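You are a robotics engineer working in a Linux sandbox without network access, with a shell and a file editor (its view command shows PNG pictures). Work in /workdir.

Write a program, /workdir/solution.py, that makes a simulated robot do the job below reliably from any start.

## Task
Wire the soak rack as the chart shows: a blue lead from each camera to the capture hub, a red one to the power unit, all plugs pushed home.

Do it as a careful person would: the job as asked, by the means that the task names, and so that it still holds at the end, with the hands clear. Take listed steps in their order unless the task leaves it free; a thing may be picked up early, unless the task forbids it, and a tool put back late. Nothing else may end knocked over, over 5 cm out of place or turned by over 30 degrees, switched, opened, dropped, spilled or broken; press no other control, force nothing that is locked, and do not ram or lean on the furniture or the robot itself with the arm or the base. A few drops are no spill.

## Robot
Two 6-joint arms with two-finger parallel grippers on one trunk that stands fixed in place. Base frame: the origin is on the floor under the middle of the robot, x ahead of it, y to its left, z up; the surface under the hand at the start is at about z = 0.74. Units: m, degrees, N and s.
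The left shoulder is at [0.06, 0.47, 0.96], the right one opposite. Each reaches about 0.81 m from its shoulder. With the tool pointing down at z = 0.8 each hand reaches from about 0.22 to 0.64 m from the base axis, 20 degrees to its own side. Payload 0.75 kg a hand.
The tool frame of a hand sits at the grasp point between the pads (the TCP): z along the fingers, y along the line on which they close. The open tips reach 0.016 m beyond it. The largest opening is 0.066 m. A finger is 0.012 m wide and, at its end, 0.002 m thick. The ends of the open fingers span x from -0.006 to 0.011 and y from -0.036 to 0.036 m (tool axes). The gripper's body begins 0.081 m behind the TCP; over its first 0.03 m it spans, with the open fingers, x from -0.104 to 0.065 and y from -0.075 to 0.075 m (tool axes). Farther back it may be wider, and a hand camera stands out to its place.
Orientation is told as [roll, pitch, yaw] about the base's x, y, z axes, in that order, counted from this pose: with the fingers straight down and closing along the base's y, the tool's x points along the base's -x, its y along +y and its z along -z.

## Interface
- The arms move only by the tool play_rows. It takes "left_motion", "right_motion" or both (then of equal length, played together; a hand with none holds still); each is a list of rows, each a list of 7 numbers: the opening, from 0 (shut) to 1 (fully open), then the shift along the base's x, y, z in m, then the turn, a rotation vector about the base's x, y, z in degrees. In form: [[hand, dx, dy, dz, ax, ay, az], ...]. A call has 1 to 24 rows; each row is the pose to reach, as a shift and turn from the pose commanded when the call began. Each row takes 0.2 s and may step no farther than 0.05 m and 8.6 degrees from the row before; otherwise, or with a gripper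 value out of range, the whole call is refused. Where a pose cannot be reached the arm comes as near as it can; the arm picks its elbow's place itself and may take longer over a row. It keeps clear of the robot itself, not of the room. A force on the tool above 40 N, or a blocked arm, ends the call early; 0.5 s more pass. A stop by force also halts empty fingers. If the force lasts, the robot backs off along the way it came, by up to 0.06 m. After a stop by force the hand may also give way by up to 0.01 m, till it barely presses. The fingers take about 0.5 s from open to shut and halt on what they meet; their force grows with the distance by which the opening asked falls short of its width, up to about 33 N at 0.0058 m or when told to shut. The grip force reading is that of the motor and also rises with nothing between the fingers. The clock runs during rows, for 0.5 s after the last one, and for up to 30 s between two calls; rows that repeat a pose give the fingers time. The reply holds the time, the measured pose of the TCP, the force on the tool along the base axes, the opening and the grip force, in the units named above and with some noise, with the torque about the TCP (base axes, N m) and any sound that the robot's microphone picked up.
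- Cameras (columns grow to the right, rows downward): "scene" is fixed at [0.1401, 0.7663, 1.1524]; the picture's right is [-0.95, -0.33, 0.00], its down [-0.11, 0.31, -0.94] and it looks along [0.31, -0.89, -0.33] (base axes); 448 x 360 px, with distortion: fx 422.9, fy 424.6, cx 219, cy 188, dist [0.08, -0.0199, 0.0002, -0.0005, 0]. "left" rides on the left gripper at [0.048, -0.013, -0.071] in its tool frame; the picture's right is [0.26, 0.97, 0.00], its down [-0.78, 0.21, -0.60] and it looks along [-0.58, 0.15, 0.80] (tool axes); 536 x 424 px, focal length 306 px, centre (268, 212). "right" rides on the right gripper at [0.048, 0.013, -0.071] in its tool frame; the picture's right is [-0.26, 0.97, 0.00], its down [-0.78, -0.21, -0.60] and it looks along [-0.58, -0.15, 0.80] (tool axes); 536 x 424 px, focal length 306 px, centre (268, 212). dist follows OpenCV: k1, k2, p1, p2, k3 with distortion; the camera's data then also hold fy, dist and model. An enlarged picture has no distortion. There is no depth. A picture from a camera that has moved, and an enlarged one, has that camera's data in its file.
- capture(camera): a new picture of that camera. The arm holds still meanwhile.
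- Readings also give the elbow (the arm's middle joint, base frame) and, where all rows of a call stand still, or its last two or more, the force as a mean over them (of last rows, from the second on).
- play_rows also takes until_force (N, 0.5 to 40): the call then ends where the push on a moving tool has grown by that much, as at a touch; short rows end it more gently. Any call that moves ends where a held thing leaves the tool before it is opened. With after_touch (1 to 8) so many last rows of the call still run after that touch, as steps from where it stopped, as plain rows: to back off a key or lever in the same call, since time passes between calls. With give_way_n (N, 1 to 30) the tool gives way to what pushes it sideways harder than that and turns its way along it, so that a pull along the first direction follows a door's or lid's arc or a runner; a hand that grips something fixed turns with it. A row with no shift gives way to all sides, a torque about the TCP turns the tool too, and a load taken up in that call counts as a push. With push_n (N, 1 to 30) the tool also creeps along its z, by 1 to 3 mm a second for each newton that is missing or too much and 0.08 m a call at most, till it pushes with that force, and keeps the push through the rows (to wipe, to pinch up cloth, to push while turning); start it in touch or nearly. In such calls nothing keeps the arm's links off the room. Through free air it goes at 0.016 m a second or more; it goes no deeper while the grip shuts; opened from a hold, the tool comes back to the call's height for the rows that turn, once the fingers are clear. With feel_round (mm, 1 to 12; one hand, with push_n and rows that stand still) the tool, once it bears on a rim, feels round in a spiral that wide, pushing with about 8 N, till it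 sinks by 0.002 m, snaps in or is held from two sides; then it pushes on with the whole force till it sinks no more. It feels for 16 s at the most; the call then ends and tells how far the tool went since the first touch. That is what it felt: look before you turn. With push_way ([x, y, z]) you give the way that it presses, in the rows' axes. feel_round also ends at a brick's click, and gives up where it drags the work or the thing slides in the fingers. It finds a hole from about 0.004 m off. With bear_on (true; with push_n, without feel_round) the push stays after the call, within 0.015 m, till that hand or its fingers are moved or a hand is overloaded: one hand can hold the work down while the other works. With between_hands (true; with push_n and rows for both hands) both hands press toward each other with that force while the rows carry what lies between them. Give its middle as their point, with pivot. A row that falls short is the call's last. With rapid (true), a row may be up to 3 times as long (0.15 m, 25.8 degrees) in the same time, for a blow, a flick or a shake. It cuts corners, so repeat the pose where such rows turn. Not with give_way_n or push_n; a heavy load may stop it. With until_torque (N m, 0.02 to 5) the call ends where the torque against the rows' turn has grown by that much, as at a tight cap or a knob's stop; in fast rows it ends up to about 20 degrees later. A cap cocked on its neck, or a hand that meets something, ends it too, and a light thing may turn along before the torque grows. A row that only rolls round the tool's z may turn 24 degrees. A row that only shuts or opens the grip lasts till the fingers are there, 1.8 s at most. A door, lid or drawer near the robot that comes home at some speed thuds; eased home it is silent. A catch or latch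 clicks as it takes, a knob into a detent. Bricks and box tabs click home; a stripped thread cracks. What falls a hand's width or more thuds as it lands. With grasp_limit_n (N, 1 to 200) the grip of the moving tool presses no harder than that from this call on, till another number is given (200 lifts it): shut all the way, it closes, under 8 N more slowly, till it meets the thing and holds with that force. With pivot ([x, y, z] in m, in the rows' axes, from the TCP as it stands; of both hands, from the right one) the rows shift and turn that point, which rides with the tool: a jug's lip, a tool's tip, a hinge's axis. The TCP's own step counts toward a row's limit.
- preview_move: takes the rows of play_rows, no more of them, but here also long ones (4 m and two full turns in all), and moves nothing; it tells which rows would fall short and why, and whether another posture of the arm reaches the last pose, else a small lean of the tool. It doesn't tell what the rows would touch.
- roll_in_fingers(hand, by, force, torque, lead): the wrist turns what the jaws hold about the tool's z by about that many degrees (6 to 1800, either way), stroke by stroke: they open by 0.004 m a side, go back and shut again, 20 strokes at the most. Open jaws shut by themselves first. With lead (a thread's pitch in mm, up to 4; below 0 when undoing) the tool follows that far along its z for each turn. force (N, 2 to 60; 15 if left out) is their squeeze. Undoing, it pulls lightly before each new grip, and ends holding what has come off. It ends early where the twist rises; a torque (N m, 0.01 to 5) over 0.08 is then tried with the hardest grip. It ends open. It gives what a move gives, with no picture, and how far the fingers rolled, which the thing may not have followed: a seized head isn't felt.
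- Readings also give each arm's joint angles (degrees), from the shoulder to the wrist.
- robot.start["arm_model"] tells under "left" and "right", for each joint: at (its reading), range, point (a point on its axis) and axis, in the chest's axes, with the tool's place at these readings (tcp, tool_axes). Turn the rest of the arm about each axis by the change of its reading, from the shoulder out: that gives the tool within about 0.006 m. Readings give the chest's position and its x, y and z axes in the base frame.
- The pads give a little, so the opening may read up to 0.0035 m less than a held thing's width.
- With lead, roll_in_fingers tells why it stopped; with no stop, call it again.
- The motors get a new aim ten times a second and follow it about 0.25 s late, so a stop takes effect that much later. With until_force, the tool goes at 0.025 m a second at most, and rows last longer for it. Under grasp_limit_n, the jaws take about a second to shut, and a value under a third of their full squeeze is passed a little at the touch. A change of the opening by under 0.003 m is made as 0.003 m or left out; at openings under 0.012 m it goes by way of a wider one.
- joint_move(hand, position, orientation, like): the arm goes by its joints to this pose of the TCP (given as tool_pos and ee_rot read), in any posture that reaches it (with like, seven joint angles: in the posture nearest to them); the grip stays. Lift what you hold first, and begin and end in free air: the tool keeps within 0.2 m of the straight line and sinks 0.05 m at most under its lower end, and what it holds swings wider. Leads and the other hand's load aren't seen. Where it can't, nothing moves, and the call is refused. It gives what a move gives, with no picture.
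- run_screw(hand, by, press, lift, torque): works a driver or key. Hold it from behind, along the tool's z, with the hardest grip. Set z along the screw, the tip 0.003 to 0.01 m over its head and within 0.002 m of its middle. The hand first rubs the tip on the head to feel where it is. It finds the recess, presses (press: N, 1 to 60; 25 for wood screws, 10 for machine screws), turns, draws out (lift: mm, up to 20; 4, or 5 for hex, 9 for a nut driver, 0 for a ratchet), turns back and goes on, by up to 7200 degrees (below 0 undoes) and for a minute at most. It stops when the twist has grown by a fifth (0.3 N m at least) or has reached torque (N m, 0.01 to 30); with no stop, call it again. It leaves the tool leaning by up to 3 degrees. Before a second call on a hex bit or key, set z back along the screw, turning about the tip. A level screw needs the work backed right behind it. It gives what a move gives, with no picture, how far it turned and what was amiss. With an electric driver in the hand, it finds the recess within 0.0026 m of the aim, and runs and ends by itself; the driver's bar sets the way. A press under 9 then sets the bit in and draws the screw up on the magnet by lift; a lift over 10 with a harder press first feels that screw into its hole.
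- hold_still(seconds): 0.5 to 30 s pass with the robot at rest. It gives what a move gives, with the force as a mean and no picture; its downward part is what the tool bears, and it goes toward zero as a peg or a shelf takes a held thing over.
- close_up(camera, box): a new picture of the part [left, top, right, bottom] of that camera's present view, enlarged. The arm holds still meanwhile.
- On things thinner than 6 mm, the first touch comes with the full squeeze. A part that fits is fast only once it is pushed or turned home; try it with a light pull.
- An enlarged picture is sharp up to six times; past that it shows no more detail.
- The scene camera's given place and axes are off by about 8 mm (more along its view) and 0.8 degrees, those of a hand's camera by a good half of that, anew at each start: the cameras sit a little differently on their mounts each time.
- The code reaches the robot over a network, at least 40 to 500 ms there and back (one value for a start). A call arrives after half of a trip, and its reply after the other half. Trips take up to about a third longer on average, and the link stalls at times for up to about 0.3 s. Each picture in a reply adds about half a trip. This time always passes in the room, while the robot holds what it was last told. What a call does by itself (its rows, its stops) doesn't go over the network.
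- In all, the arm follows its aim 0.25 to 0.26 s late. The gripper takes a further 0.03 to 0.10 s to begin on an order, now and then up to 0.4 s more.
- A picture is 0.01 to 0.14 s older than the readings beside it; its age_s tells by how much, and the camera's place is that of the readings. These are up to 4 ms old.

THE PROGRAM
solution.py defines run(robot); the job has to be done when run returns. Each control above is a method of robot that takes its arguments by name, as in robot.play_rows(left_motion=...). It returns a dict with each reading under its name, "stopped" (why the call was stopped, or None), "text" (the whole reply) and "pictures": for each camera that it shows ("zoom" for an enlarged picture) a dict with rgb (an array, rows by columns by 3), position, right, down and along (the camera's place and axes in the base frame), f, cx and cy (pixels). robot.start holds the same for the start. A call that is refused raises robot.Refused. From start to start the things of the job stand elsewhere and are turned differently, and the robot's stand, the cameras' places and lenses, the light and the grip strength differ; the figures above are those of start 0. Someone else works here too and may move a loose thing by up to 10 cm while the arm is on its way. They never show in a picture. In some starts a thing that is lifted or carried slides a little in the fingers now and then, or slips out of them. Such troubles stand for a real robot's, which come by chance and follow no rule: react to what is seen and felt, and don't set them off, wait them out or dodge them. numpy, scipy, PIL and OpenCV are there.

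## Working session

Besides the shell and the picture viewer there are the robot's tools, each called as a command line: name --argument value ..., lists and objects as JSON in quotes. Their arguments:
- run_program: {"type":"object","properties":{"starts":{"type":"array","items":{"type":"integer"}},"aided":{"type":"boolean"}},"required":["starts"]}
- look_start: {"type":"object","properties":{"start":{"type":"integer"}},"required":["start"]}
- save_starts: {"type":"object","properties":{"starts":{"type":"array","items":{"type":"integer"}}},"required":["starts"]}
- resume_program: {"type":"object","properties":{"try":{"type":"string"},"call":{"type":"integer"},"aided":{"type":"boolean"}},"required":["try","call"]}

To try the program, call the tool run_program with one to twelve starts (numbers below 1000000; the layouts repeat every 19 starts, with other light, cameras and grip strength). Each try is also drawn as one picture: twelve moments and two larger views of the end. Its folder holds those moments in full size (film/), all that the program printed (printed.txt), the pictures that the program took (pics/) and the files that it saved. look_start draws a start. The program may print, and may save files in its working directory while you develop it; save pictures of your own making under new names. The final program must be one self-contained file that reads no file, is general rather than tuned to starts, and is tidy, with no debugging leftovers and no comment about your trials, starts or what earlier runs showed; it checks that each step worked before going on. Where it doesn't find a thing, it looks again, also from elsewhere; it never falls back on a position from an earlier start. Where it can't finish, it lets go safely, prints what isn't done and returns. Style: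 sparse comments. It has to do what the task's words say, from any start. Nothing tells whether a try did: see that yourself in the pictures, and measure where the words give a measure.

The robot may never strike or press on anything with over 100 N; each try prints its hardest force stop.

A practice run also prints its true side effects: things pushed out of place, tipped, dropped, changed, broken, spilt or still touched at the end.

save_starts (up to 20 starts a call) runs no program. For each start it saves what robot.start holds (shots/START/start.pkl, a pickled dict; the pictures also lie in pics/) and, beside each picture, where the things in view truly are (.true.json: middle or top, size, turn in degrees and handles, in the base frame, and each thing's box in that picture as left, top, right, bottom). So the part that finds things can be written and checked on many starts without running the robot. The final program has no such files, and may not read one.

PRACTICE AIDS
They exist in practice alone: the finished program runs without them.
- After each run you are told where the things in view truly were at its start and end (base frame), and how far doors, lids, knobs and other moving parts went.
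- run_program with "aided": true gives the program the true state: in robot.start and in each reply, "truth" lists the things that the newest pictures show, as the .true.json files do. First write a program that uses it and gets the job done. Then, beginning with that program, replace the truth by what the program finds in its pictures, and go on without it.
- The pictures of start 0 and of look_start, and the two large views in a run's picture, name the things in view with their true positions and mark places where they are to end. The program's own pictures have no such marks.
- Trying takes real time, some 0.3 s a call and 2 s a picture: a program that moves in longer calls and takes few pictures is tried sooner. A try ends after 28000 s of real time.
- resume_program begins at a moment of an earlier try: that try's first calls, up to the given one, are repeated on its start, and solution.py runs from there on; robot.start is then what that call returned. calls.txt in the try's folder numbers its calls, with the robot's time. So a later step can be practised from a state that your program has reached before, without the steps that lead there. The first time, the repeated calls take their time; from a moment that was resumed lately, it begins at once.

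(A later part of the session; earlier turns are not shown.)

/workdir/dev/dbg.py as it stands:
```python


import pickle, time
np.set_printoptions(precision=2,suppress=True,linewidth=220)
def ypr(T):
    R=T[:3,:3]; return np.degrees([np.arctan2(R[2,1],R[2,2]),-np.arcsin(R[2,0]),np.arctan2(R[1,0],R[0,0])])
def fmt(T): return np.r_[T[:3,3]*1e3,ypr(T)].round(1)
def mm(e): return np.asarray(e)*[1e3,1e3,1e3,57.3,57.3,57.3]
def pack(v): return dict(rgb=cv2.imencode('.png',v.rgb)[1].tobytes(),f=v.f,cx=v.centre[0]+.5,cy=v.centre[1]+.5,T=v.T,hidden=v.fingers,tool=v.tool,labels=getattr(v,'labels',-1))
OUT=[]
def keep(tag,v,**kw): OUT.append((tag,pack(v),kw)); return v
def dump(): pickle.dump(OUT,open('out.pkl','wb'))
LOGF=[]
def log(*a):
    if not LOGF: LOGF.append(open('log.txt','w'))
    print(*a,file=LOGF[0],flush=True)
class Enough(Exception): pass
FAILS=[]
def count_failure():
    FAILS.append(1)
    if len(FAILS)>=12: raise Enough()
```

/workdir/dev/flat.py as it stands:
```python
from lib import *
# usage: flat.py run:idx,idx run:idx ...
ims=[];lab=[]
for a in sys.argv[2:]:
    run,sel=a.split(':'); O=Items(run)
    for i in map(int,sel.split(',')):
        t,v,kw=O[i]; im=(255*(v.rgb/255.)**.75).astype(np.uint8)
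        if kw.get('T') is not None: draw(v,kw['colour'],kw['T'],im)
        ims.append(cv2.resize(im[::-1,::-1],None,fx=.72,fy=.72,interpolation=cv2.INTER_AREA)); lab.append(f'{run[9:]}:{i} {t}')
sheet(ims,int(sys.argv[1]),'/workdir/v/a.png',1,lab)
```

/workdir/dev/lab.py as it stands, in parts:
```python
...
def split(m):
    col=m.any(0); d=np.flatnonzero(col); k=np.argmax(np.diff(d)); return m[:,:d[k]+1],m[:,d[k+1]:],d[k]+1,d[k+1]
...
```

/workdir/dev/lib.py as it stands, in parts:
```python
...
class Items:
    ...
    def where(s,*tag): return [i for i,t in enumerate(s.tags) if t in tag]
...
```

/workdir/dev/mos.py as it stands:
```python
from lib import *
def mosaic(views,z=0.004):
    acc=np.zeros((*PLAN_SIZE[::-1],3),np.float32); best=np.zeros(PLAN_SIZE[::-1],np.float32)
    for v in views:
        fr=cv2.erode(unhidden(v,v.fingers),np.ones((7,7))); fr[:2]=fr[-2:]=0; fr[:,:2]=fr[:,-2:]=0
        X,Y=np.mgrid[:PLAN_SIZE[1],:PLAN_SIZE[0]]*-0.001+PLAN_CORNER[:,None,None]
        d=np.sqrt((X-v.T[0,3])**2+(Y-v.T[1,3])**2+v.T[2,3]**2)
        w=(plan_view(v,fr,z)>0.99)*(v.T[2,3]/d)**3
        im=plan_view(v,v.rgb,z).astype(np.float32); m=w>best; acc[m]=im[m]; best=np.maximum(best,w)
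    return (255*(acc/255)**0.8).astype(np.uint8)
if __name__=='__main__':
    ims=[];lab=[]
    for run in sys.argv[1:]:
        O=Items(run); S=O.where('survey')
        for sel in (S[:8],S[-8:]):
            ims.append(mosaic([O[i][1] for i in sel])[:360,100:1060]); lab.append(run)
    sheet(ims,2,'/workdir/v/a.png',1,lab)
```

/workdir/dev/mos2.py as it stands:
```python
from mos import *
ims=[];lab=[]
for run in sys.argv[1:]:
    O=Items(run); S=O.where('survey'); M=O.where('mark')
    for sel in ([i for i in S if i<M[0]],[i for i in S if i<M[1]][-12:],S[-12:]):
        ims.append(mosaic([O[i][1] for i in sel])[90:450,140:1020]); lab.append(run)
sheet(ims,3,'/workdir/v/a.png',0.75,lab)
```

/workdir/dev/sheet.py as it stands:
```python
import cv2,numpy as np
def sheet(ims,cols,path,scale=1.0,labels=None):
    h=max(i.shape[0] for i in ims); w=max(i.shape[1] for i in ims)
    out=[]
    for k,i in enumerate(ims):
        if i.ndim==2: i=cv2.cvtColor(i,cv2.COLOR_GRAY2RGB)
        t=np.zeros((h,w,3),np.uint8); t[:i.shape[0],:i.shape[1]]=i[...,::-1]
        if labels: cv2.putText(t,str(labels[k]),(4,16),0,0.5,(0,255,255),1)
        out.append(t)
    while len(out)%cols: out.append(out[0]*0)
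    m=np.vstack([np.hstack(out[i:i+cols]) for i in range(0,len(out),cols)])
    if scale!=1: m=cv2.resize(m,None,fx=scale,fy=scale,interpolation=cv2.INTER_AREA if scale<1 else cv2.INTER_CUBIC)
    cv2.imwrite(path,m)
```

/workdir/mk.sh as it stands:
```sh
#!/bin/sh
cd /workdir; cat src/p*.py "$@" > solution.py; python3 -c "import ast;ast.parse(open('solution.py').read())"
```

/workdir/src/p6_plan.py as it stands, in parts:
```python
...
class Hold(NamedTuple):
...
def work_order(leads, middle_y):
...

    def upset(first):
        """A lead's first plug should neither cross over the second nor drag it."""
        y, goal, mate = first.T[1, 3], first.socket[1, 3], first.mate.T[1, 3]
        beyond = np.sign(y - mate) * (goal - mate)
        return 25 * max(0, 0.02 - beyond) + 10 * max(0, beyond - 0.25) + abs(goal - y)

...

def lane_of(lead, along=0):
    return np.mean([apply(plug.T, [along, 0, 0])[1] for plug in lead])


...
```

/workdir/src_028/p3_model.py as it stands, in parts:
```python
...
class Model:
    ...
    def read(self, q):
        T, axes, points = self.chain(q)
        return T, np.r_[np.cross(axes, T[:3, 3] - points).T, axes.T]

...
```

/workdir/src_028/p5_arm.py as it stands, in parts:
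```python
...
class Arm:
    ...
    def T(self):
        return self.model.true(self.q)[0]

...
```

View /workdir/v/a.png

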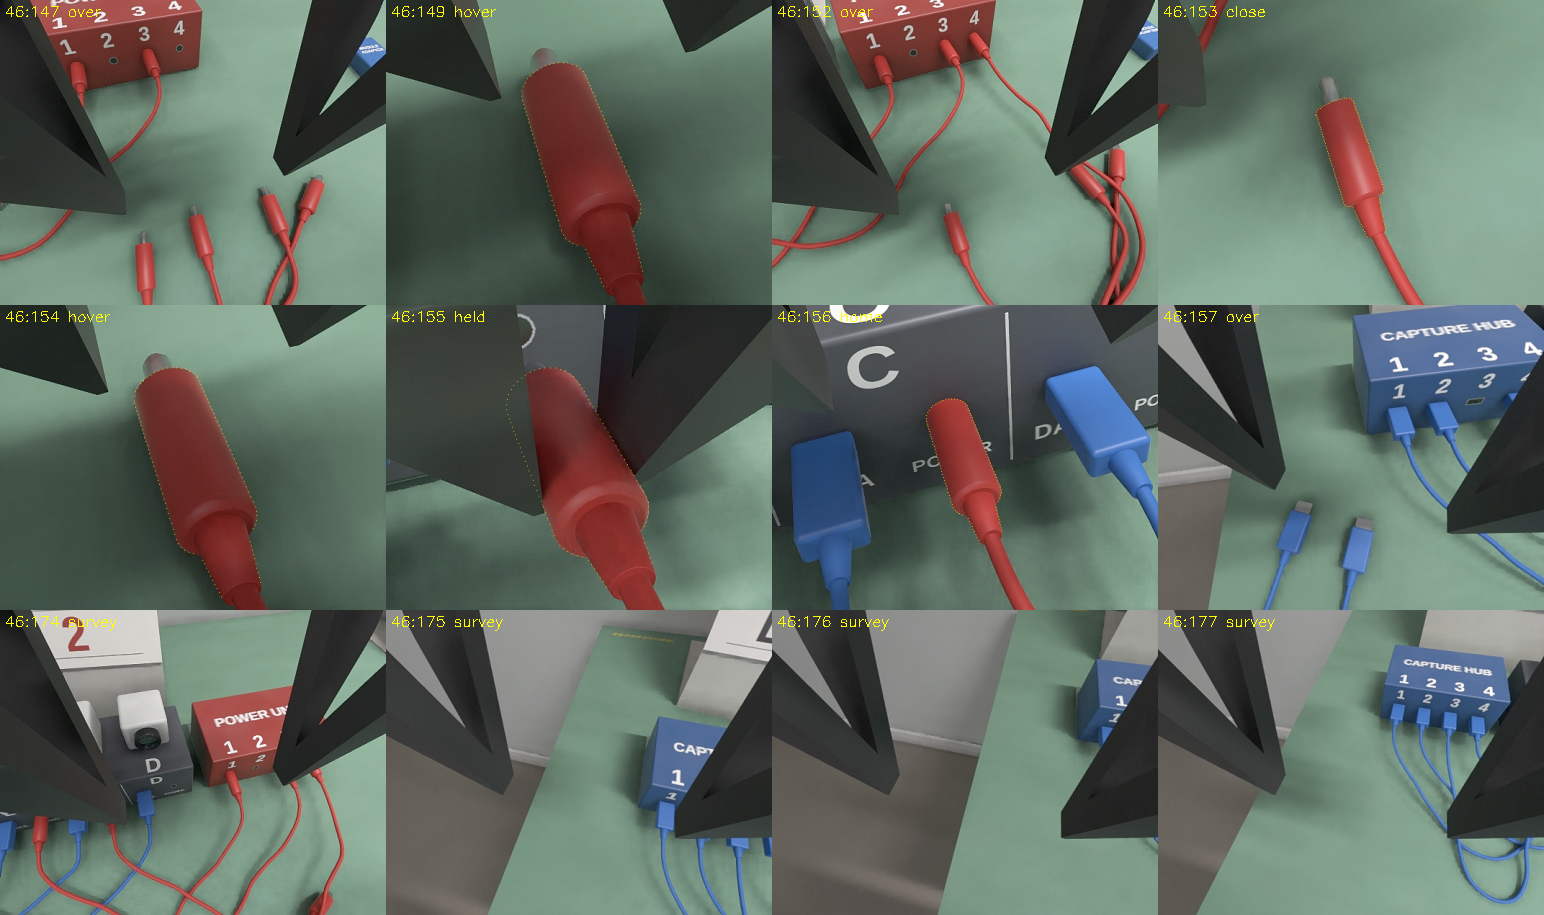

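```bash
cd /workdir/runs; for r in 48 49 51 53; do echo "#### $r"; awk '/^== /{if(bad)printf "%s",buf; buf="";bad=0} {buf=buf $0 "\n"} /FAILED|STOP|pop|thud/{bad=1} END{if(bad)printf "%s",buf}' 031_start$r/log.txt | grep -vE "step|push|slack|anchor|heard: snap'" | cut -c1-150 | awk '/home/{h++; if(h>2) next} !/home/{h=0} {print}'; done
```

```text
#### 48
== blue plug for hub port 1 [-164.3  263.5    4.6   -0.5    1.    37.7] t 1345.9 pic 152
  leaning [-194.4  313.7    8.     0.    -0.     0. ] 0.0 0.0
  close [-164.3  263.5    4.6   -0.5    1.    37.7] 0.0 False
  moved blue plug for hub port 1 [-164.3  263.5    4.6   -0.5    1.    37.7] [-127.   172.6    4.8    0.     0.1   84. ] 0.68
  moved blue plug for camera B [-161.3  211.8    4.6   -0.3    0.9   18.3] [-151.2  185.3    5.     0.1   -0.1  103.4] 0.8
  close [-127.1  172.6    4.6   -0.2    3.4   82. ] 0.87 True
  room -5.0 -1.8 0
  plan False
  relay left -20 0 0 True [-141.  210.    5.    0.   -0.    0.]
  grip -37 11 -1.8
  hover [-0.8 -0.   0.7  0.2  2.3  0.1] 0.77
  at [-1.17  0.82 -2.44 -0.13  0.1   0.2 ] 0
  closed 0.0014
  FAILED the fingers closed to 1 mm
== blue plug for camera B [-151.2  185.3    5.     0.1   -0.1  103.4] t 1483.9 pic 174
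  close [-144.3  186.4    4.7   -2.9    0.1   94.7] 0.83 True
  room -1.6 1.1 0
  plan False
  relay left -20 0 0 True [-156.  195.    5.    0.   -0.    0.]
  grip -45 16 1.1
  hover [-0.7  0.3  0.9  3.1  1.1  0.2] 0.91
  at [-0.11 -0.05 -0.11 -0.13 -0.01 -0.1 ] 0
  closed 0.0027
       ['heard: pop, pop']
  home [ 0.2 -0.2 -0.2  0.3 -0.1 -0.2] 0.97
  home [-2.2 -0.1  0.  -0.   0.   0. ] 0.13
== blue plug for hub port 2 [  0.4 256.7  32.1   0.3   0.2  -0.2] t 1875.7 pic 228
  leaning [-40.8 293.3   8.    0.   -0.    0. ] 0.0 0.1
  close [  2.7 256.8  32.3   0.4   0.2  -0.2] 0.1 False
  moved blue plug for hub port 2 [-21.  256.7   5.    0.   -0.    0. ] [-65.2 240.5   5.1   0.   -0.5  34.6] 0.66
  close [-65.8 239.5   7.7  32.   -0.4  35.6] 0.76 True
  room -2.2 -2.6 0
  plan ('left', np.float64(-22.354988587261833))
  grip -24 30 -2.2
  hover [-0.2  0.4  0.7  0.9  2.  -0.9] 0.72
  at [-0.93  0.95 -0.58  0.25  0.17  0.07] 22.97699757423814
  closed 0.0022
  FAILED the fingers closed to 2 mm
== blue plug for hub port 2 [-67.  242.2   5.    0.   -0.   36.2] t 1954.9 pic 245
  moved blue plug for hub port 2 [-67.  242.2   5.    0.   -0.   36.2] [-42.2 234.1   5.    0.8  -0.3  11.1] 0.72
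  close [-42.9 235.2   6.1   9.7  -0.5  13.5] 0.72 True
  room 4.2 -2.9 1
  plan False
  relay left -20 0 0 True [-111.  240.    5.    0.   -0.    0.]
  grip -37 16 -2.9
  hover [-1.2  0.1  1.1  0.6  2.4 -0.5] 0.77
  at [-1.49 -0.33 -1.67  0.04  0.31 -0.19] 0
  closed 0.0014
  FAILED the fingers closed to 1 mm
#### 49
== blue plug for hub port 2 [-166.6  163.     4.7   -0.3    0.4    1.7] t 849.7 pic 95
  close [-166.5  162.9    3.8    1.3    2.4    2.3] 0.99 True
  room 20.0 18.2 0
  plan ('left', np.float64(-19.592177778521048))
  grip -14 30 20.0
  hover [-0.2  0.1  1.  -1.2 -1.1  0. ] 1.0
  at [-0.38 -0.13 -0.26  0.02 -0.08 -0.14] 0.0
  closed 0.015
  held [ -0.4  -0.5  -0.6  -0.  -18.6  -0.1] 0.92 labels 2 play [ 0.02  0.01  0.   -0.   -0.   -0.02] tip in plug [-13.18   0.44   2.63]
  FAILED it sits badly in the fingers
== red plug for camera C [-167.7 -234.     5.4    0.2    0.3   12. ] t 1359.4 pic 153
  close [-171.1 -216.1    4.8    0.    -0.3   53.1] 0.98 True
  room 20.7 17.5 0
  plan ('right', np.float64(-18.26159455035211))
  grip -14 26 20.7
  hover [-0.   0.3  1.5 -2.6  0.4 -0.1] 1.0
  at [ 0.96 -0.89 -0.21  0.21 -0.14  0.06] 0.0
  closed 0.0105
  held [-1.3  1.   0.   0.  -0.1  0.8] 0.91 labels 1 play [-0.01 -0.01 -0.01 -0.01 -0.01  0.  ] tip in plug [-12.62  -0.85  -3.44]
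  lined [27.88 -0.79 -0.6   0.03  0.06 -0.71] 13
      STOP stopped in row 4 (right hand): the force on the tool passed its limit  [-14.1 -55.2  44.8 167.5  17.7 175.3] [-7.7, -6.3, 3.2]
  home [ 0.6  0.1  0.3  0.1 -0.3 -0.3] 0.99
== red plug for camera D [-171.8 -320.5    5.3   -0.4   -1.1   42.1] t 1518.0 pic 168
  close [-171.8 -319.8    5.2   -2.1   -0.1   41.5] 0.99 True
  room 20.7 24.9 0
  plan ('right', np.float64(-15.146974058323156))
  grip -14 26 20.7
  hover [-0.2  0.   1.3  0.2  0.3 -0.1] 1.0
  at [-0.02 -0.73 -0.15 -0.11 -0.11  0.06] 0.0
  closed 0.0105
  held [-1.1  0.8  1.9 -0.1 -9.7  0.2] 0.95 labels 2 play [-0.01  0.01  0.01 -0.    0.   -0.  ] tip in plug [-13.14  -0.8   -3.39]
  lined [29.36 -1.22 -0.52 -0.08  9.52 -0.07] 14
  held [-0.1  0.   0.1  0.   0.3  0. ] 0.91 labels 1 play [ 0.   -0.01 -0.01  0.   -0.02 -0.  ] tip in plug [-13.01  -0.82  -3.56]
  lined [25.99 -0.3   0.43 -0.23  0.1   0.  ] 14
      STOP stopped in row 4 (right hand): the force on the tool passed its limit  [ -12.3 -122.5   45.2 -180.     5.6  179.6] [-6.3, -5.7, 2.7]
  home [-0.5 -0.  -0.   0.2 -0.1 -0.3] 0.99
  FAILED it is not right home
#### 51
== blue plug for camera C [-163.6  110.8    4.3    2.8    0.5   41.1] t 1020.4 pic 96
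  leaning [-120.3   75.2    8.     0.    -0.     0. ] 0.0 0.0
  close [-163.6  110.8    4.3    2.8    0.5   41.1] 0.0 False
  moved blue plug for camera C [-163.6  110.8    4.3    2.8    0.5   41.1] [-117.5  218.7    5.     0.    -0.   177.1] 0.65
  close [-116.6  218.3    9.    87.1    8.6  170.9] 0.72 False
  room -0.3 7.0 0
  plan None
  FAILED it lies out of reach
== blue plug for camera C [-116.6  218.3    9.    87.1    8.6  170.9] t 1119.8 pic 112
  close [-116.1  218.2    6.9   84.9   13.3  171.8] 0.87 True
  room -0.2 4.7 0
  plan None
  FAILED it lies out of reach
== blue plug for camera C [-180.2   88.2    5.     0.    -0.    70. ] t 1262.4 pic 118
  close [-185.4   83.4    6.7  -25.3   24.1   39.7] 1.0 True
  room 1.0 5.6 0
  plan ('right', np.float64(-17.88837357935844))
  grip -15 23 1.0
  hover [-0.5 -0.   0.5  1.1  0.8  0.1] 0.99
  at [-0.5   1.17  0.63  0.36  0.07  0.06] -14.259052871281071
  closed 0.015
  held [-0.8  0.5  2.7  0.9 -8.3 -0.6] 0.53 labels 4 play [ 0.   -0.01  0.01  0.01  0.03  0.01] tip in plug [-15.6    1.01  -5.25]
  FAILED it could not be made out in the fingers
== blue plug for camera C [-171.  -15.    5.    0.   -0.    0.] t 1328.5 pic 122
  close [-166.7  -13.8    6.6   22.4   12.6   -8.5] 1.0 True
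  room 20.5 11.8 0
  plan ('right', np.float64(-21.41258718632394))
  grip -14 30 20.5
  hover [-0.3  0.5  0.5 -1.3  2.2 -0.8] 1.0
  at [ 0.36 -0.31 -0.34 -0.12  0.01  0.06] 11.144516708773281
  closed 0.015
  held [ 2.8 -0.  -2.8 -0.4 23.1  0. ] 0.87 labels 4 play [ 0.01 -0.01  0.01 -0.01  0.02 -0.01] tip in plug [-16.16  -0.71  -7.36]
  FAILED it sits badly in the fingers
== blue plug for hub port 1 [-167.3  280.4    4.7    0.6   -0.9  -15.2] t 1562.9 pic 141
  close [-167.2  280.6    5.3    0.3   -0.8  -14.9] 0.99 True
  room 17.5 31.4 0
  plan ('left', np.float64(-15.755307574350338))
  grip -14 30 17.5
  hover [ 0.2  0.2 -0.5 -0.3  1.  -0.1] 1.0
      STOP stopped in row 2 (left hand): the force on the tool passed its limit a [-156.4  280.2   18.   178.6   14.   163.1] [-0.6, -1.0, 9.2]
  FAILED the left arm stopped in row 2 (left hand): the force on the tool passed its limit at 50 N (the readings are from after the stop); the command
== red plug for power unit port 4 [-169.5 -262.3    5.7    0.1    0.3    5.3] t 1737.5 pic 158
  close [-169.2 -262.5    6.1    0.1   -1.4    6.3] 0.99 True
  room 19.2 13.7 0
  plan ('right', np.float64(-16.4420927487741))
  grip -14 26 19.2
  hover [ 0.4  0.4  0.5 -2.9  1.1 -0.1] 1.0
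  at [ 0.61 -0.08 -0.27 -0.09  0.13 -0.5 ] 0.0
  closed 0.0105
  held [ -0.7   0.   -0.   -0.3 -12.5   0.8] 0.93 labels 3 play [-0.    0.   -0.01  0.   -0.01  0.  ] tip in plug [-14.26   0.18  -0.29]
  lined [29.47  0.32  3.49  0.28 12.45 -1.  ] 14
  held [ 0.1 -0.2  0.3  0.  -2.6 -0. ] 0.95 labels 3 play [ 0.    0.01 -0.01  0.   -0.03 -0.01] tip in plug [-14.41   0.37   0.08]
  lined [26.19 -7.11 -0.98 23.77  2.75  0.42] 13
  held [-0.1 -0.   0.  -0.   0.4 -0.1] 0.98 labels 1 play [-0.01  0.    0.   -0.01 -0.    0.  ] tip in plug [-14.3    0.36  -0.06]
  lined [25.88 -0.37 -0.24 -0.03 -0.49 -0.47] 13
  held [-0.  -0.  -0.1  0.   0.3  0. ] 0.99 labels 2 play [-0.    0.   -0.01  0.01 -0.02  0.01] tip in plug [-14.29   0.38  -0.06]
  lined [25.79 -0.48 -0.29  0.15 -0.23 -0.2 ] 13
  held [-0.   0.   0.   0.   0.1  0.1] 0.98 labels 2 play [ 0.   -0.   -0.01  0.   -0.01 -0.01] tip in plug [-14.25   0.38  -0.12]
  lined [25.74  0.89 -1.33  0.14 -0.1  -0.08] 13
      STOP stopped in row 4 (right hand): the force on the tool passed its limit  [ -14.6 -296.7   46.7  156.1    1.   177.7] [-5.6, -1.3, 2.2]
  held [-0.1 -0.   0.5  0.  -2.  -0. ] 0.98 labels 2 play [-0.    0.    0.    0.   -0.    0.01] tip in plug [-14.19   0.4   -0.15]
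  FAILED it sits badly in the fingers
#### 53
== blue plug for camera B [-164.3  209.5    4.6   -0.2    0.5    1.7] t 1482.7 pic 127
  close [-160.   194.9    4.1    1.1   -0.6  -43.3] 0.98 True
  room 21.0 1.7014117173470118e+38 0
  plan ('left', np.float64(-22.591281871888253))
  grip -14 30 21.0
  hover [ 0.3  0.1  0.6 -1.2  0.4 -0.1] 1.0
  at [ 0.55 -0.37  0.31 -0.31 -0.07  0.2 ] 0.0
  closed 0.0148
  held [ 0.   0.4 -0.1  0.   0.3 -0.5] 0.96 labels 1 play [-0.01 -0.   -0.   -0.01  0.01  0.  ] tip in plug [-14.73  -0.54  -2.26]
  lined [26.4  -0.23  0.32  0.05 -0.5   0.65] 11
       ['heard: pop']
  home [ 0.  0.  0.  0. -0.  0.] 0.0
  FAILED it is not right home
== blue plug for camera B [ 0.  52.  32.3  0.  -0.   0. ] t 1600.1 pic 141
  leaning [-41.7  56.   15.3   2.9 -21.4 157.7] 0.94 0.09
  close [-41.7  56.   15.3   2.9 -21.4 157.7] 0.94 False
  room 13.9 6.0 0
  plan None
  FAILED it lies out of reach
== blue plug for camera B [-41.7  56.   15.3   2.9 -21.4 157.7] t 1615.5 pic 143
  close [-19.5  45.5   7.4   0.3  22.4 -21.7] 0.72 False
  room 9.5 6.4 0
  plan ('left', np.float64(-19.61766725562931))
  relay left -30 0 0 False [-171.   75.    5.    0.   -0.    0.]
  grip -14 30 9.5
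  hover [ 0.3 -0.2  0.2  0.5 -0.9  0.2] 0.5
  FAILED it is no longer where it was
== blue plug for camera A [-169.8  299.6    4.6   -0.2    0.6    7.9] t 1880.4 pic 166
  close [-169.8  299.6    3.5    0.7    1.6    7.8] 0.99 True
  room 18.5 28.0 0
  plan ('left', np.float64(-16.35702429774675))
  grip -14 30 18.5
  hover [-0.5 -0.2  1.6 -0.8 -0.5  0. ] 1.0
  at [-0.77  0.03 -0.27  0.05  0.13  0.03] 0.0
  closed 0.0148
  held [ 0.3  0.9 -0.5 -0.1 -1.   0.2] 0.89 labels 1 play [-0.    0.    0.01 -0.    0.02  0.  ] tip in plug [-13.57  -0.84  -2.04]
  lined [27.51 -2.57  1.77  0.09  0.52 -0.  ] 14
  home [-0.1  0.3 -0.2 -1.9  0.5 -5.4] 0.94
  FAILED it is not right home
== red plug for camera B [-0.7 17.6 32.5  0.4 -0.4  4.5] t 2260.1 pic 205
  close [-1.4 17.6 32.9 -0.1 -0.1  4.7] 1.0 False
  plan ('right', np.float64(-42.09630020049303))
  grip -14 26 10.0
  hover [-0.3  0.   0.   1.1 -0.2  0. ] 1.0
  at [ 0.14 -1.6  -1.6   0.01  0.28 -0.07] 0.0
  closed 0.0105
      STOP stopped in row 4 (right hand): the arm was blocked; the commanded pose [-21.7  18.7  46.2 179.6  41.1 179.2] [2.7, 6.5, 0.0]
  home [ 0.2  0.1  0.2 -0.1 -0.4  0.5] 0.99
  home [ 0.5 -0.1 -0.2 -0.  -0.1 -0.8] 0.99
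```

```bash
cd /workdir/dev; grep -E "^==|relay|moved" ../runs/031_start48/log.txt | cut -c1-150 | head -60; python3 mos2.py 031_start48 031_start51 031_start46
```

```text
== tidy blue plug [-103.1  358.5    4.7    0.8    0.5   -1.2] [-170.  363.    5.    0.   -0.    0.] t 103.1 pic 13
== tidy blue plug [-104.8  310.2    4.7    1.4    0.3   -1.7] [-170.  317.    5.    0.   -0.    0.] t 134.4 pic 16
== tidy red plug [-108.8 -154.5    5.8    0.     0.3  -30.7] [-170. -153.    6.    0.   -0.    0.] t 163.8 pic 20
== tidy red plug [ -87.5 -111.9    5.2    0.1    0.1  -26.7] [-170. -107.    6.    0.   -0.    0.] t 197.3 pic 23
== tidy red plug [ -49.6 -252.4    5.1   -0.2    1.2   -3.9] [-170. -253.    6.    0.   -0.    0.] t 233.3 pic 27
== tidy red plug [ -48.  -202.8    5.1   -0.3    0.3   -2.4] [-170. -207.    6.    0.   -0.    0.] t 261.0 pic 30
== tidy red plug [ -54.7 -288.6    5.6   -0.     0.4   29.3] [-170. -307.    6.    0.   -0.    0.] t 292.8 pic 34
== tidy red plug [ -31.5 -330.8    5.2   -0.6    0.2   28.7] [-170. -353.    6.    0.   -0.    0.] t 321.7 pic 37
  moved red plug [-170. -353.    6.    0.   -0.    0.] [-156.4 -332.     5.6   -0.2   -0.    34. ] 1.0
== tidy blue plug [-39.3  59.    4.7   0.4   0.3   8.9] [-170.   73.    5.    0.   -0.    0.] t 353.2 pic 41
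== tidy blue plug [-31.8  12.2   4.7  -0.2   0.7   9.2] [-170.   27.    5.    0.   -0.    0.] t 388.9 pic 44
== tidy red plug [-95.  -44.    6.   -0.1   0.   -8.8] [-170.  -63.    6.    0.   -0.    0.] t 424.1 pic 48
== tidy red plug [-97.8   2.4   5.8   0.1  -0.   -6.1] [-170.  -17.    6.    0.   -0.    0.] t 451.4 pic 51
== tidy blue plug [-46.3 109.1   5.    0.    0.2 -13.9] [-170.  117.    5.    0.   -0.    0.] t 482.6 pic 55
== tidy blue plug [-33.8 155.    4.4   1.3   0.1 -15.2] [-170.  163.    5.    0.   -0.    0.] t 510.8 pic 58
== tidy blue plug [-157.4  245.2    4.6    0.1    0.7   27.4] [-170.  253.    5.    0.   -0.    0.] t 548.3 pic 62
== tidy blue plug [-134.8  201.9    3.7   -6.7    0.5   18.8] [-170.  207.    5.    0.   -0.    0.] t 578.8 pic 65
== red plug for camera A [-168.5  -18.7    5.6   -0.2    0.3   -4.5] t 647.2 pic 82
== red plug for power unit port 1 [-167.6  -64.1    5.    -0.5    0.3  -10.3] t 704.8 pic 87
== blue plug for hub port 4 [-164.8   75.7    4.7   -0.2    0.5    7.5] t 762.5 pic 92
== blue plug for camera D [-168.4   27.9    4.    -7.    -0.3    7. ] t 816.0 pic 97
  relay left -20 0 0 False [-186.  -30.    5.    0.   -0.    0.]
== blue plug for camera D [-186.  -30.    5.    0.   -0.    0.] t 869.3 pic 100
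== red plug for power unit port 3 [-167.8 -162.6    5.4    0.     1.2  -32.8] t 926.1 pic 105
== red plug for camera B [-165.1 -113.3    5.2    0.5    0.1  -25. ] t 974.5 pic 110
  relay right -20 0 0 False [-186.  -60.    6.    0.   -0.    0.]
== red plug for camera B [-186.  -60.    6.    0.   -0.    0.] t 1028.4 pic 113
== blue plug for hub port 2 [-176.7  162.     4.9   -0.1   -0.1  -10.4] t 1086.2 pic 118
== blue plug for camera C [-167.4  114.7    4.4   -1.     0.3  -16.8] t 1131.7 pic 123
  moved blue plug for camera C [-167.4  114.7    4.4   -1.     0.3  -16.8] [-138.2   71.7    4.8    0.1    0.2  -20. ] 0.97
== red plug for power unit port 4 [-166.8 -262.8    5.6   -0.1    0.2  -22.9] t 1239.8 pic 142
== red plug for camera C [-166.4 -212.9    5.2   -0.1    0.1  -19.8] t 1294.7 pic 147
  moved red plug for camera C [-166.4 -212.9    5.2   -0.1    0.1  -19.8] [-162.  -183.7    5.3    0.    -0.1   53.1] 1.0
== blue plug for hub port 1 [-164.3  263.5    4.6   -0.5    1.    37.7] t 1345.9 pic 152
  moved blue plug for hub port 1 [-164.3  263.5    4.6   -0.5    1.    37.7] [-127.   172.6    4.8    0.     0.1   84. ] 0.68
  moved blue plug for camera B [-161.3  211.8    4.6   -0.3    0.9   18.3] [-151.2  185.3    5.     0.1   -0.1  103.4] 0.8
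  relay left -20 0 0 True [-141.  210.    5.    0.   -0.    0.]
== blue plug for hub port 1 [-125.8  171.6    5.     0.    -0.    81.7] t 1432.8 pic 169
== blue plug for camera B [-151.2  185.3    5.     0.1   -0.1  103.4] t 1483.9 pic 174
  relay left -20 0 0 True [-156.  195.    5.    0.   -0.    0.]
== blue plug for camera B [-156.  195.    5.    0.   -0.    0.] t 1564.9 pic 189
== red plug for camera D [-170.9 -289.3    5.4    0.1    0.9   47.3] t 1621.9 pic 194
== red plug for power unit port 2 [-156.1 -332.2    5.1    0.     0.1   34.1] t 1677.7 pic 199
  moved red plug for power unit port 2 [-156.1 -332.2    5.1    0.     0.1   34.1] [-144.8 -355.4    5.3    0.1    0.   -63.3] 1.0
== blue plug for camera A [-169.5  319.2    4.6   -0.5    0.3    4.8] t 1731.8 pic 204
== blue plug for hub port 3 [-168.3  364.8    4.4    1.5    0.2    7.1] t 1783.2 pic 209
== blue plug for hub port 2 [  0.4 256.7  32.1   0.3   0.2  -0.2] t 1875.7 pic 228
  moved blue plug for hub port 2 [-21.  256.7   5.    0.   -0.    0. ] [-65.2 240.5   5.1   0.   -0.5  34.6] 0.66
== blue plug for hub port 2 [-67.  242.2   5.    0.   -0.   36.2] t 1954.9 pic 245
  moved blue plug for hub port 2 [-67.  242.2   5.    0.   -0.   36.2] [-42.2 234.1   5.    0.8  -0.3  11.1] 0.72
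  relay left -20 0 0 True [-111.  240.    5.    0.   -0.    0.]
== blue plug for hub port 2 [-45.5 235.8   5.    0.   -0.   13.3] t 1983.8 pic 248
== blue plug for camera C [  0.5 -17.9  32.2  -0.2   0.3  -0.1] t 2030.5 pic 253
  moved blue plug for camera C [-21.  -17.9   5.    0.   -0.    0. ] [-110.1   81.9    4.9    0.6    0.1   14.6] 0.78
== blue plug for hub port 4 [ -0.4 188.6  32.   -0.1  -0.    4.8] t 2176.0 pic 288
== blue plug for camera B [-0.3 52.5 32.   1.4  0.2 -0.2] t 2209.6 pic 292
== blue plug for hub port 3 [ -0.5 222.7  31.9   0.   -0.1   3. ] t 2238.8 pic 296
```

View /workdir/v/a.png

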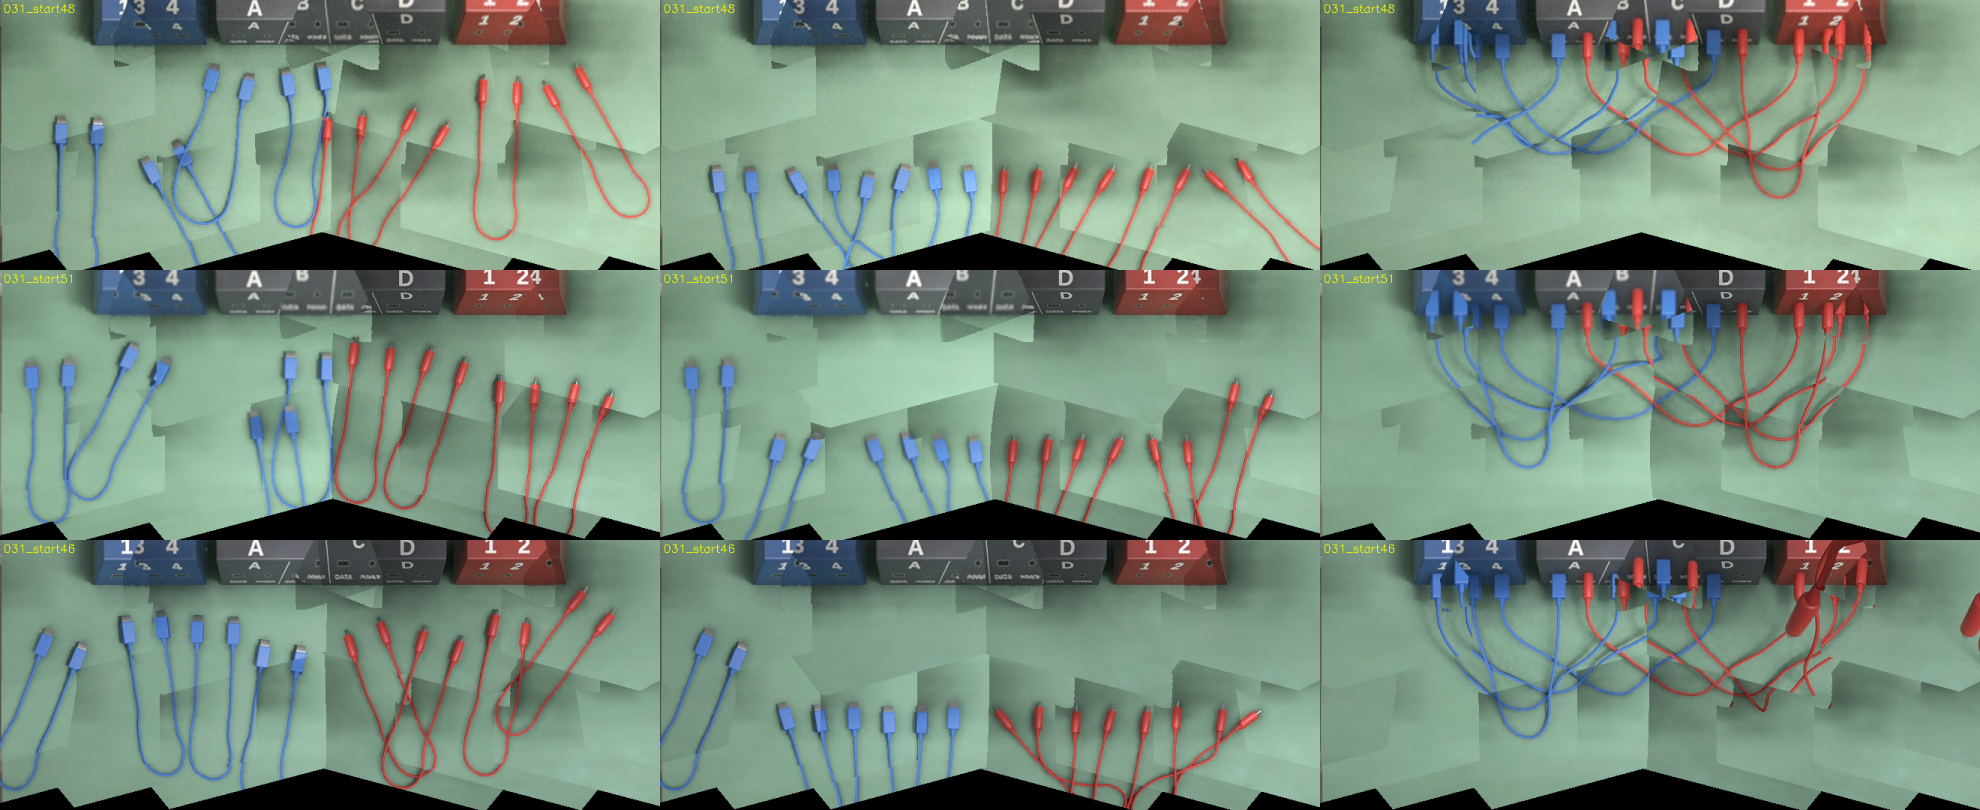

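```bash
cd /workdir/dev; python3 split.py $(cd ../runs; ls -d 031_*) >/dev/null 2>&1; cat split.py; cat > t47.py <<'E'
from lib import *
import re,os
# cramped picks: (run, index of hover)
out=[]
for run in sorted(os.listdir('/workdir/runs')):
    if run[:3] not in ('021','024','028','031') or not os.path.exists(f'/workdir/runs/{run}/log.txt'): continue
    try: O=Items(run)
    except Exception as e: continue
    H=O.where('hover'); L=open(f'/workdir/runs/{run}/log.txt').read().splitlines()
    k=-1; wiring=False
    for i,l in enumerate(L):
        if l.startswith('== ') and 'tidy' not in l: wiring=True
        if l.startswith('  grip'): g=l.split()
        if l.startswith('  hover'):
            k+=1
            if float(g[3])<1.0 and wiring:
                nxt=[x.strip()[:60] for x in L[i+1:i+40]]
                end=next((j for j,x in enumerate(nxt) if x.startswith('==')),40)
                res=[x for x in nxt[:end] if 'FAILED' in x or 'pop' in x or 'STOP' in x]
                out.append((run,H[k],g[1:],O.tags[H[k]+1],res))
for o in out: print(o)
pickle.dump(out,open('/tmp/cramped.pkl','wb'))
E
python3 t47.py
```

```text
import pickle,sys,os
for run in sys.argv[1:]:
    p=f'/workdir/runs/{run}/out.pkl'
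    O=pickle.load(open(p,'rb')); d=f'/workdir/runs/{run}/items'; os.makedirs(d,exist_ok=True)
    for i,o in enumerate(O): pickle.dump(o,open(f'{d}/{i:04d}_{o[0].split()[0]}.pkl','wb'))
    print(run,len(O)); del O; os.remove(p)
('021_start23', 192, ['-45', '16', '-1.4'], 'neck', [])
('024_start23', 111, ['-17', '19', '0.5'], 'held', [])
('024_start23', 203, ['-45', '16', '-0.8'], 'neck', [])
('024_start30', 108, ['-12', '22', '-0.4'], 'held', [])
('024_start31', 164, ['-37', '16', '-0.2'], 'neck', [])
('024_start32', 251, ['-37', '16', '-1.0'], 'neck', [])
('028_start32', 112, ['-14', '30', '-0.2'], 'over', ['FAILED it is no longer where it was'])
('028_start32', 119, ['-37', '11', '-1.0'], 'neck', [])
('028_start36', 130, ['-37', '11', '-0.7'], 'over', ['STOP stopped in row 2 (left hand): the force on the tool pas', 'FAILED the left arm stopped in row 2 (left hand): the force '])
('028_start42', 191, ['-45', '16', '-0.3'], 'neck', [])
('028_start42', 209, ['-40', '11', '-0.7'], 'over', ['FAILED the fingers closed to 0 mm'])
('028_start42', 233, ['-37', '11', '-1.5'], 'neck', [])
('028_start42', 299, ['-12', '30', '-0.2'], 'held', ['FAILED it could not be made out in the fingers'])
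('031_start46', 183, ['-23', '26', '-0.1'], 'held', ['FAILED it sits badly in the fingers', "['heard: pop, thud']", 'STOP stopped in row 1 (right hand): the force on the tool pa'])
('031_start46', 277, ['-12', '26', '-0.4'], 'over', ['FAILED it is no longer where it was'])
('031_start46', 280, ['-15', '26', '-1.0'], 'over', ['FAILED it is no longer where it was'])
('031_start46', 286, ['-37', '16', '0.7'], 'over', ['FAILED it is no longer where it was'])
('031_start48', 168, ['-37', '11', '-1.8'], 'over', ['FAILED the fingers closed to 1 mm'])
('031_start48', 171, ['-14', '23', '-2.4'], 'held', [])
('031_start48', 191, ['-14', '23', '-0.3'], 'held', [])
('031_start48', 244, ['-24', '30', '-2.2'], 'over', ['FAILED the fingers closed to 2 mm'])
('031_start48', 247, ['-37', '16', '-2.9'], 'over', ['FAILED the fingers closed to 1 mm'])
('031_start49', 87, ['-12', '22', '-0.3'], 'held', [])
('031_start50', 154, ['-12', '19', '-0.6'], 'held', [])
```

```bash
cd /workdir/dev; python3 flat.py 4 024_start23:111,112 024_start30:108,109 028_start42:299,300 031_start48:171,172,191,192 031_start49:87,88 031_start50:154,155 031_start48:168,244
```

```text
(no output)
```

View /workdir/v/a.png

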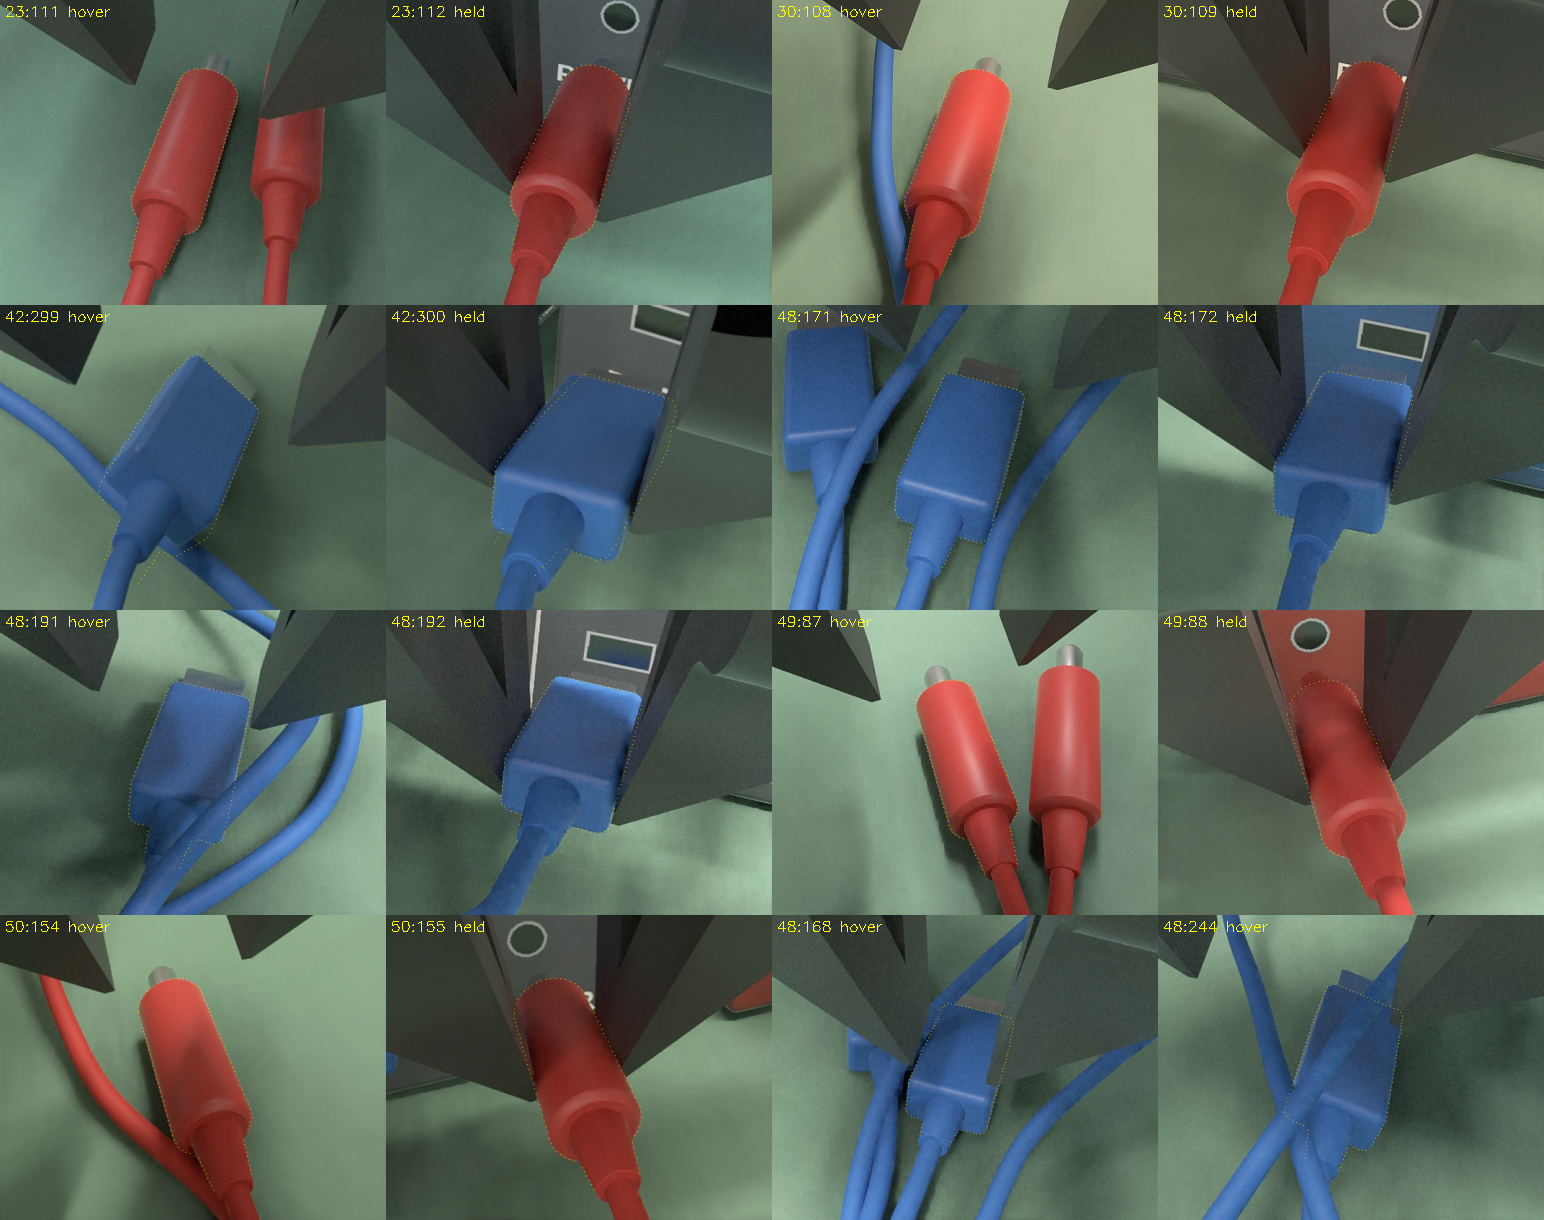

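```bash
cd /workdir/dev; cat > t48.py <<'E'
import re,os,numpy as np
MATE={}
for c,box,ports in (('blue','hub',(3,1,2,4)),('red','power unit',(1,3,4,2))):
    for cam,p in zip('ABCD',ports):
        a,b=f'{c} plug for camera {cam}',f'{c} plug for {box} port {p}'; MATE[a]=b; MATE[b]=a
n=0
for run in sorted(os.listdir('/workdir/runs')):
    if run[:3] not in ('021','024','028','031') or not os.path.exists(f'/workdir/runs/{run}/log.txt'): continue
    n+=1
    L=open(f'/workdir/runs/{run}/log.txt').read().splitlines()
    first={}; started=[]; lanes=[]
    for i,l in enumerate(L):
        m=re.match(r'((?:red|blue) plug for [^\[]*) \[(.*)\]',l)
        if m: first[m[1]]=np.array(m[2].split(),float)
    seen=set(); cur=None
    for i,l in enumerate(L):
        m=re.match(r'== ((?:red|blue) plug for [^\[]*) \[',l)
        if m: cur=m[1]
        m=re.match(r'  close \[(.*)\] ([\d.]+)',l)
        if m and cur and cur not in seen and float(m[2])>0.7:
            seen.add(cur); T=np.array(m[1].split(),float); d=T-first[cur]
            if np.hypot(*d[:2])>30: print(run,cur.ljust(32),'own ' if MATE[cur] in seen else 'OTHER',first[cur][[0,1,5]],T[[0,1,5]])
print(n)
E
python3 t48.py
```

```text
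021_start19 red plug for camera D            OTHER [ -94.  -326.2    3.2] [-104.6 -296.3  -72.4]
021_start20 blue plug for camera B           own  [-168.2  211.7   10.5] [-115.1  136.9    1.5]
021_start21 blue plug for camera C           own  [-168.2   97.8    1.6] [-92.9 234.9 113.6]
021_start21 red plug for power unit port 2   own  [ -81.9 -389.4  -19.8] [-116.8 -394.4  -84.6]
021_start23 red plug for camera A            OTHER [-168.6   -6.7   33.7] [-191.9  -49.8  131.2]
021_start23 red plug for power unit port 1   own  [-159.7  -50.2   29.8] [-137.2  -75.6  -48.1]
021_start23 red plug for camera C            own  [-167.8 -218.2    1.6] [-193.2 -174.9   56.8]
021_start23 blue plug for camera C           own  [-169.5  118.5    5.8] [-76.5 235.8  97.5]
021_start23 blue plug for camera A           OTHER [-170.9  307.2    2.3] [-163.1  272.7   94.5]
021_start23 blue plug for hub port 3         own  [-165.9  353.6    4.6] [-128.3  266.8   -6.9]
021_start25 blue plug for camera C           own  [-170.6  126.4    2.7] [-104.2  146.5   68.1]
021_start25 red plug for camera A            OTHER [-157.9  -28.   -26.6] [-143.5  -58.   -85.4]
021_start28 red plug for power unit port 1   OTHER [-165.2  -86.3   -7.5] [-138.8  -57.2  -64. ]
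021_start32 blue plug for camera C           own  [-164.9  111.9   19.9] [-109.4  218.2  166.9]
024_start22 blue plug for camera C           own  [-168.9  135.5   -1.7] [-114.5   58.9   -8.3]
024_start22 red plug for camera B            OTHER [-169.   -96.4   -1.8] [-129.  -219.3 -141.3]
024_start22 red plug for power unit port 3   own  [-166.2 -141.9   -1.5] [-187.7 -171.7  -73.1]
024_start23 red plug for camera A            OTHER [-167.4   -6.1   33.1] [-192.7  -56.7   85. ]
024_start23 blue plug for camera C           own  [-170.   120.3    5. ] [-77.2 234.7  98.4]
024_start23 blue plug for camera A           OTHER [-171.   307.1    2.8] [-167.1  268.    99.5]
024_start23 blue plug for hub port 3         own  [-167.7  354.7    6.2] [-195.9  236.    13. ]
024_start26 blue plug for camera A           OTHER [-168.3  310.6   10.5] [-139.   240.2   72.1]
024_start27 red plug for power unit port 2   own  [-172.6 -367.1  -53.6] [-142.4 -247.7  -78.7]
024_start30 red plug for camera A            OTHER [-165.9  -19.3   -2.6] [-118.9  -34.2  -78.9]
024_start30 blue plug for camera B           own  [-157.6  217.    23.1] [-113.4  145.4    3.8]
024_start31 red plug for camera D            OTHER [-170.8 -317.    -2.4] [-134.4 -234.6  -62.4]
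024_start32 blue plug for camera C           own  [-166.9  113.2   16.5] [-116.7  217.6  176. ]
028_start103 red plug for power unit port 1   own  [-169.1  -70.8  -14.3] [-110.9  -50.7  -47.7]
028_start32 blue plug for camera C           own  [-165.6  110.9   15.9] [-116.8  208.8  180. ]
028_start38 red plug for camera D            OTHER [ -91.6 -326.2    3.8] [-103.4 -295.3  -71.6]
028_start39 blue plug for camera B           own  [-166.7  208.3    9.2] [-113.9  136.3    1.5]
028_start40 blue plug for camera C           own  [-169.5   97.1    2.1] [-105.1  233.8  123.3]
028_start40 red plug for power unit port 2   own  [ -81.7 -389.3  -19.5] [-117.8 -395.1  -85.5]
028_start41 blue plug for camera C           own  [-167.8  127.5   -2.5] [-114.7   58.1  -10.2]
028_start41 red plug for camera B            own  [-168.4  -97.9   -1. ] [ -80.  -234.8 -101.7]
028_start42 blue plug for camera C           own  [-168.7  118.1    4.1] [-96.9 235.5 115.8]
028_start42 blue plug for camera A           OTHER [-170.2  308.2    1.2] [-166.6  274.2  102.7]
028_start42 blue plug for hub port 3         own  [-169.   353.3    4.1] [-185.7  300.9   22.1]
031_start44 blue plug for camera C           own  [-168.5  128.3    1.3] [-112.6  146.2   73.9]
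031_start44 red plug for camera A            own  [-158.6  -29.5  -28.4] [-135.9  -68.3 -105.3]
031_start45 blue plug for camera A           OTHER [-169.   311.5   12. ] [-139.3  240.3   72.2]
031_start46 red plug for power unit port 1   own  [-163.8  -64.7   -3.9] [-123.5  -58.9  -42.4]
031_start46 red plug for camera D            OTHER [-167.6 -309.9   -9.4] [-144.8 -246.8  -75.9]
031_start47 blue plug for camera D           own  [-159.2   34.6    8.3] [-68.7  34.7 -13.4]
031_start47 red plug for power unit port 1   OTHER [-165.7  -84.9    1.4] [-235.9  -49.4 -120.5]
031_start47 red plug for camera A            own  [-169.1  -36.6   -5.3] [-167.4  -79.3  146.7]
031_start48 blue plug for camera C           own  [-167.4  114.4  -17.6] [-138.7   71.4  -20.4]
031_start48 blue plug for hub port 1         OTHER [-171.7  263.3   29.1] [-127.1  172.6   82. ]
031_start48 blue plug for camera B           own  [-167.   209.     3.5] [-144.3  186.4   94.7]
031_start49 red plug for power unit port 1   OTHER [-170.3  -75.2  -43.5] [-146.   -55.2  -85.7]
031_start49 blue plug for camera B           own  [-155.1  219.4   24.1] [-112.7  143.6    2.5]
031_start50 red plug for camera D            OTHER [-169.2 -316.8   -3.3] [-130.7 -242.   -61.4]
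031_start51 blue plug for camera C           own  [-163.7  111.7   17.1] [-116.6  218.3  170.9]
031_start55 blue plug for camera B           own  [-168.   220.9   17.4] [-142.2  297.6   32.6]
44
```

```bash
cd /workdir && cp -r src src_031 && python3 - <<'E'
p='src/p6_plan.py'; s=open(p).read()
old=s[s.index("    def upset(first):"):s.index("def lane_of")]
new='''    def upset(first, waiting):
        """A lead's first plug should not cross the second or drag it, nor its cable bow onto a lead."""
        y, goal, mate = first.T[1, 3], first.socket[1, 3], first.mate.T[1, 3]
        side = np.sign(y - mate)
        beyond = side * (goal - mate)
        beside = any(0 < side * (lane_of(lead) - y) < 0.15 for lead in waiting)
        return 25 * max(0, 0.02 - beyond) + 10 * max(0, beyond - 0.25) + abs(goal - y) + 0.3 * beside

    leads = sorted(leads, key=rank)
    return [plug for k, lead in enumerate(leads, 1)
            for plug in sorted(lead, key=lambda first: upset(first, leads[k:]))]


'''
s=s.replace(old,new); open(p,'w').write(s)
E
./mk.sh dev/dbg.py
```

```text
(no output)
```

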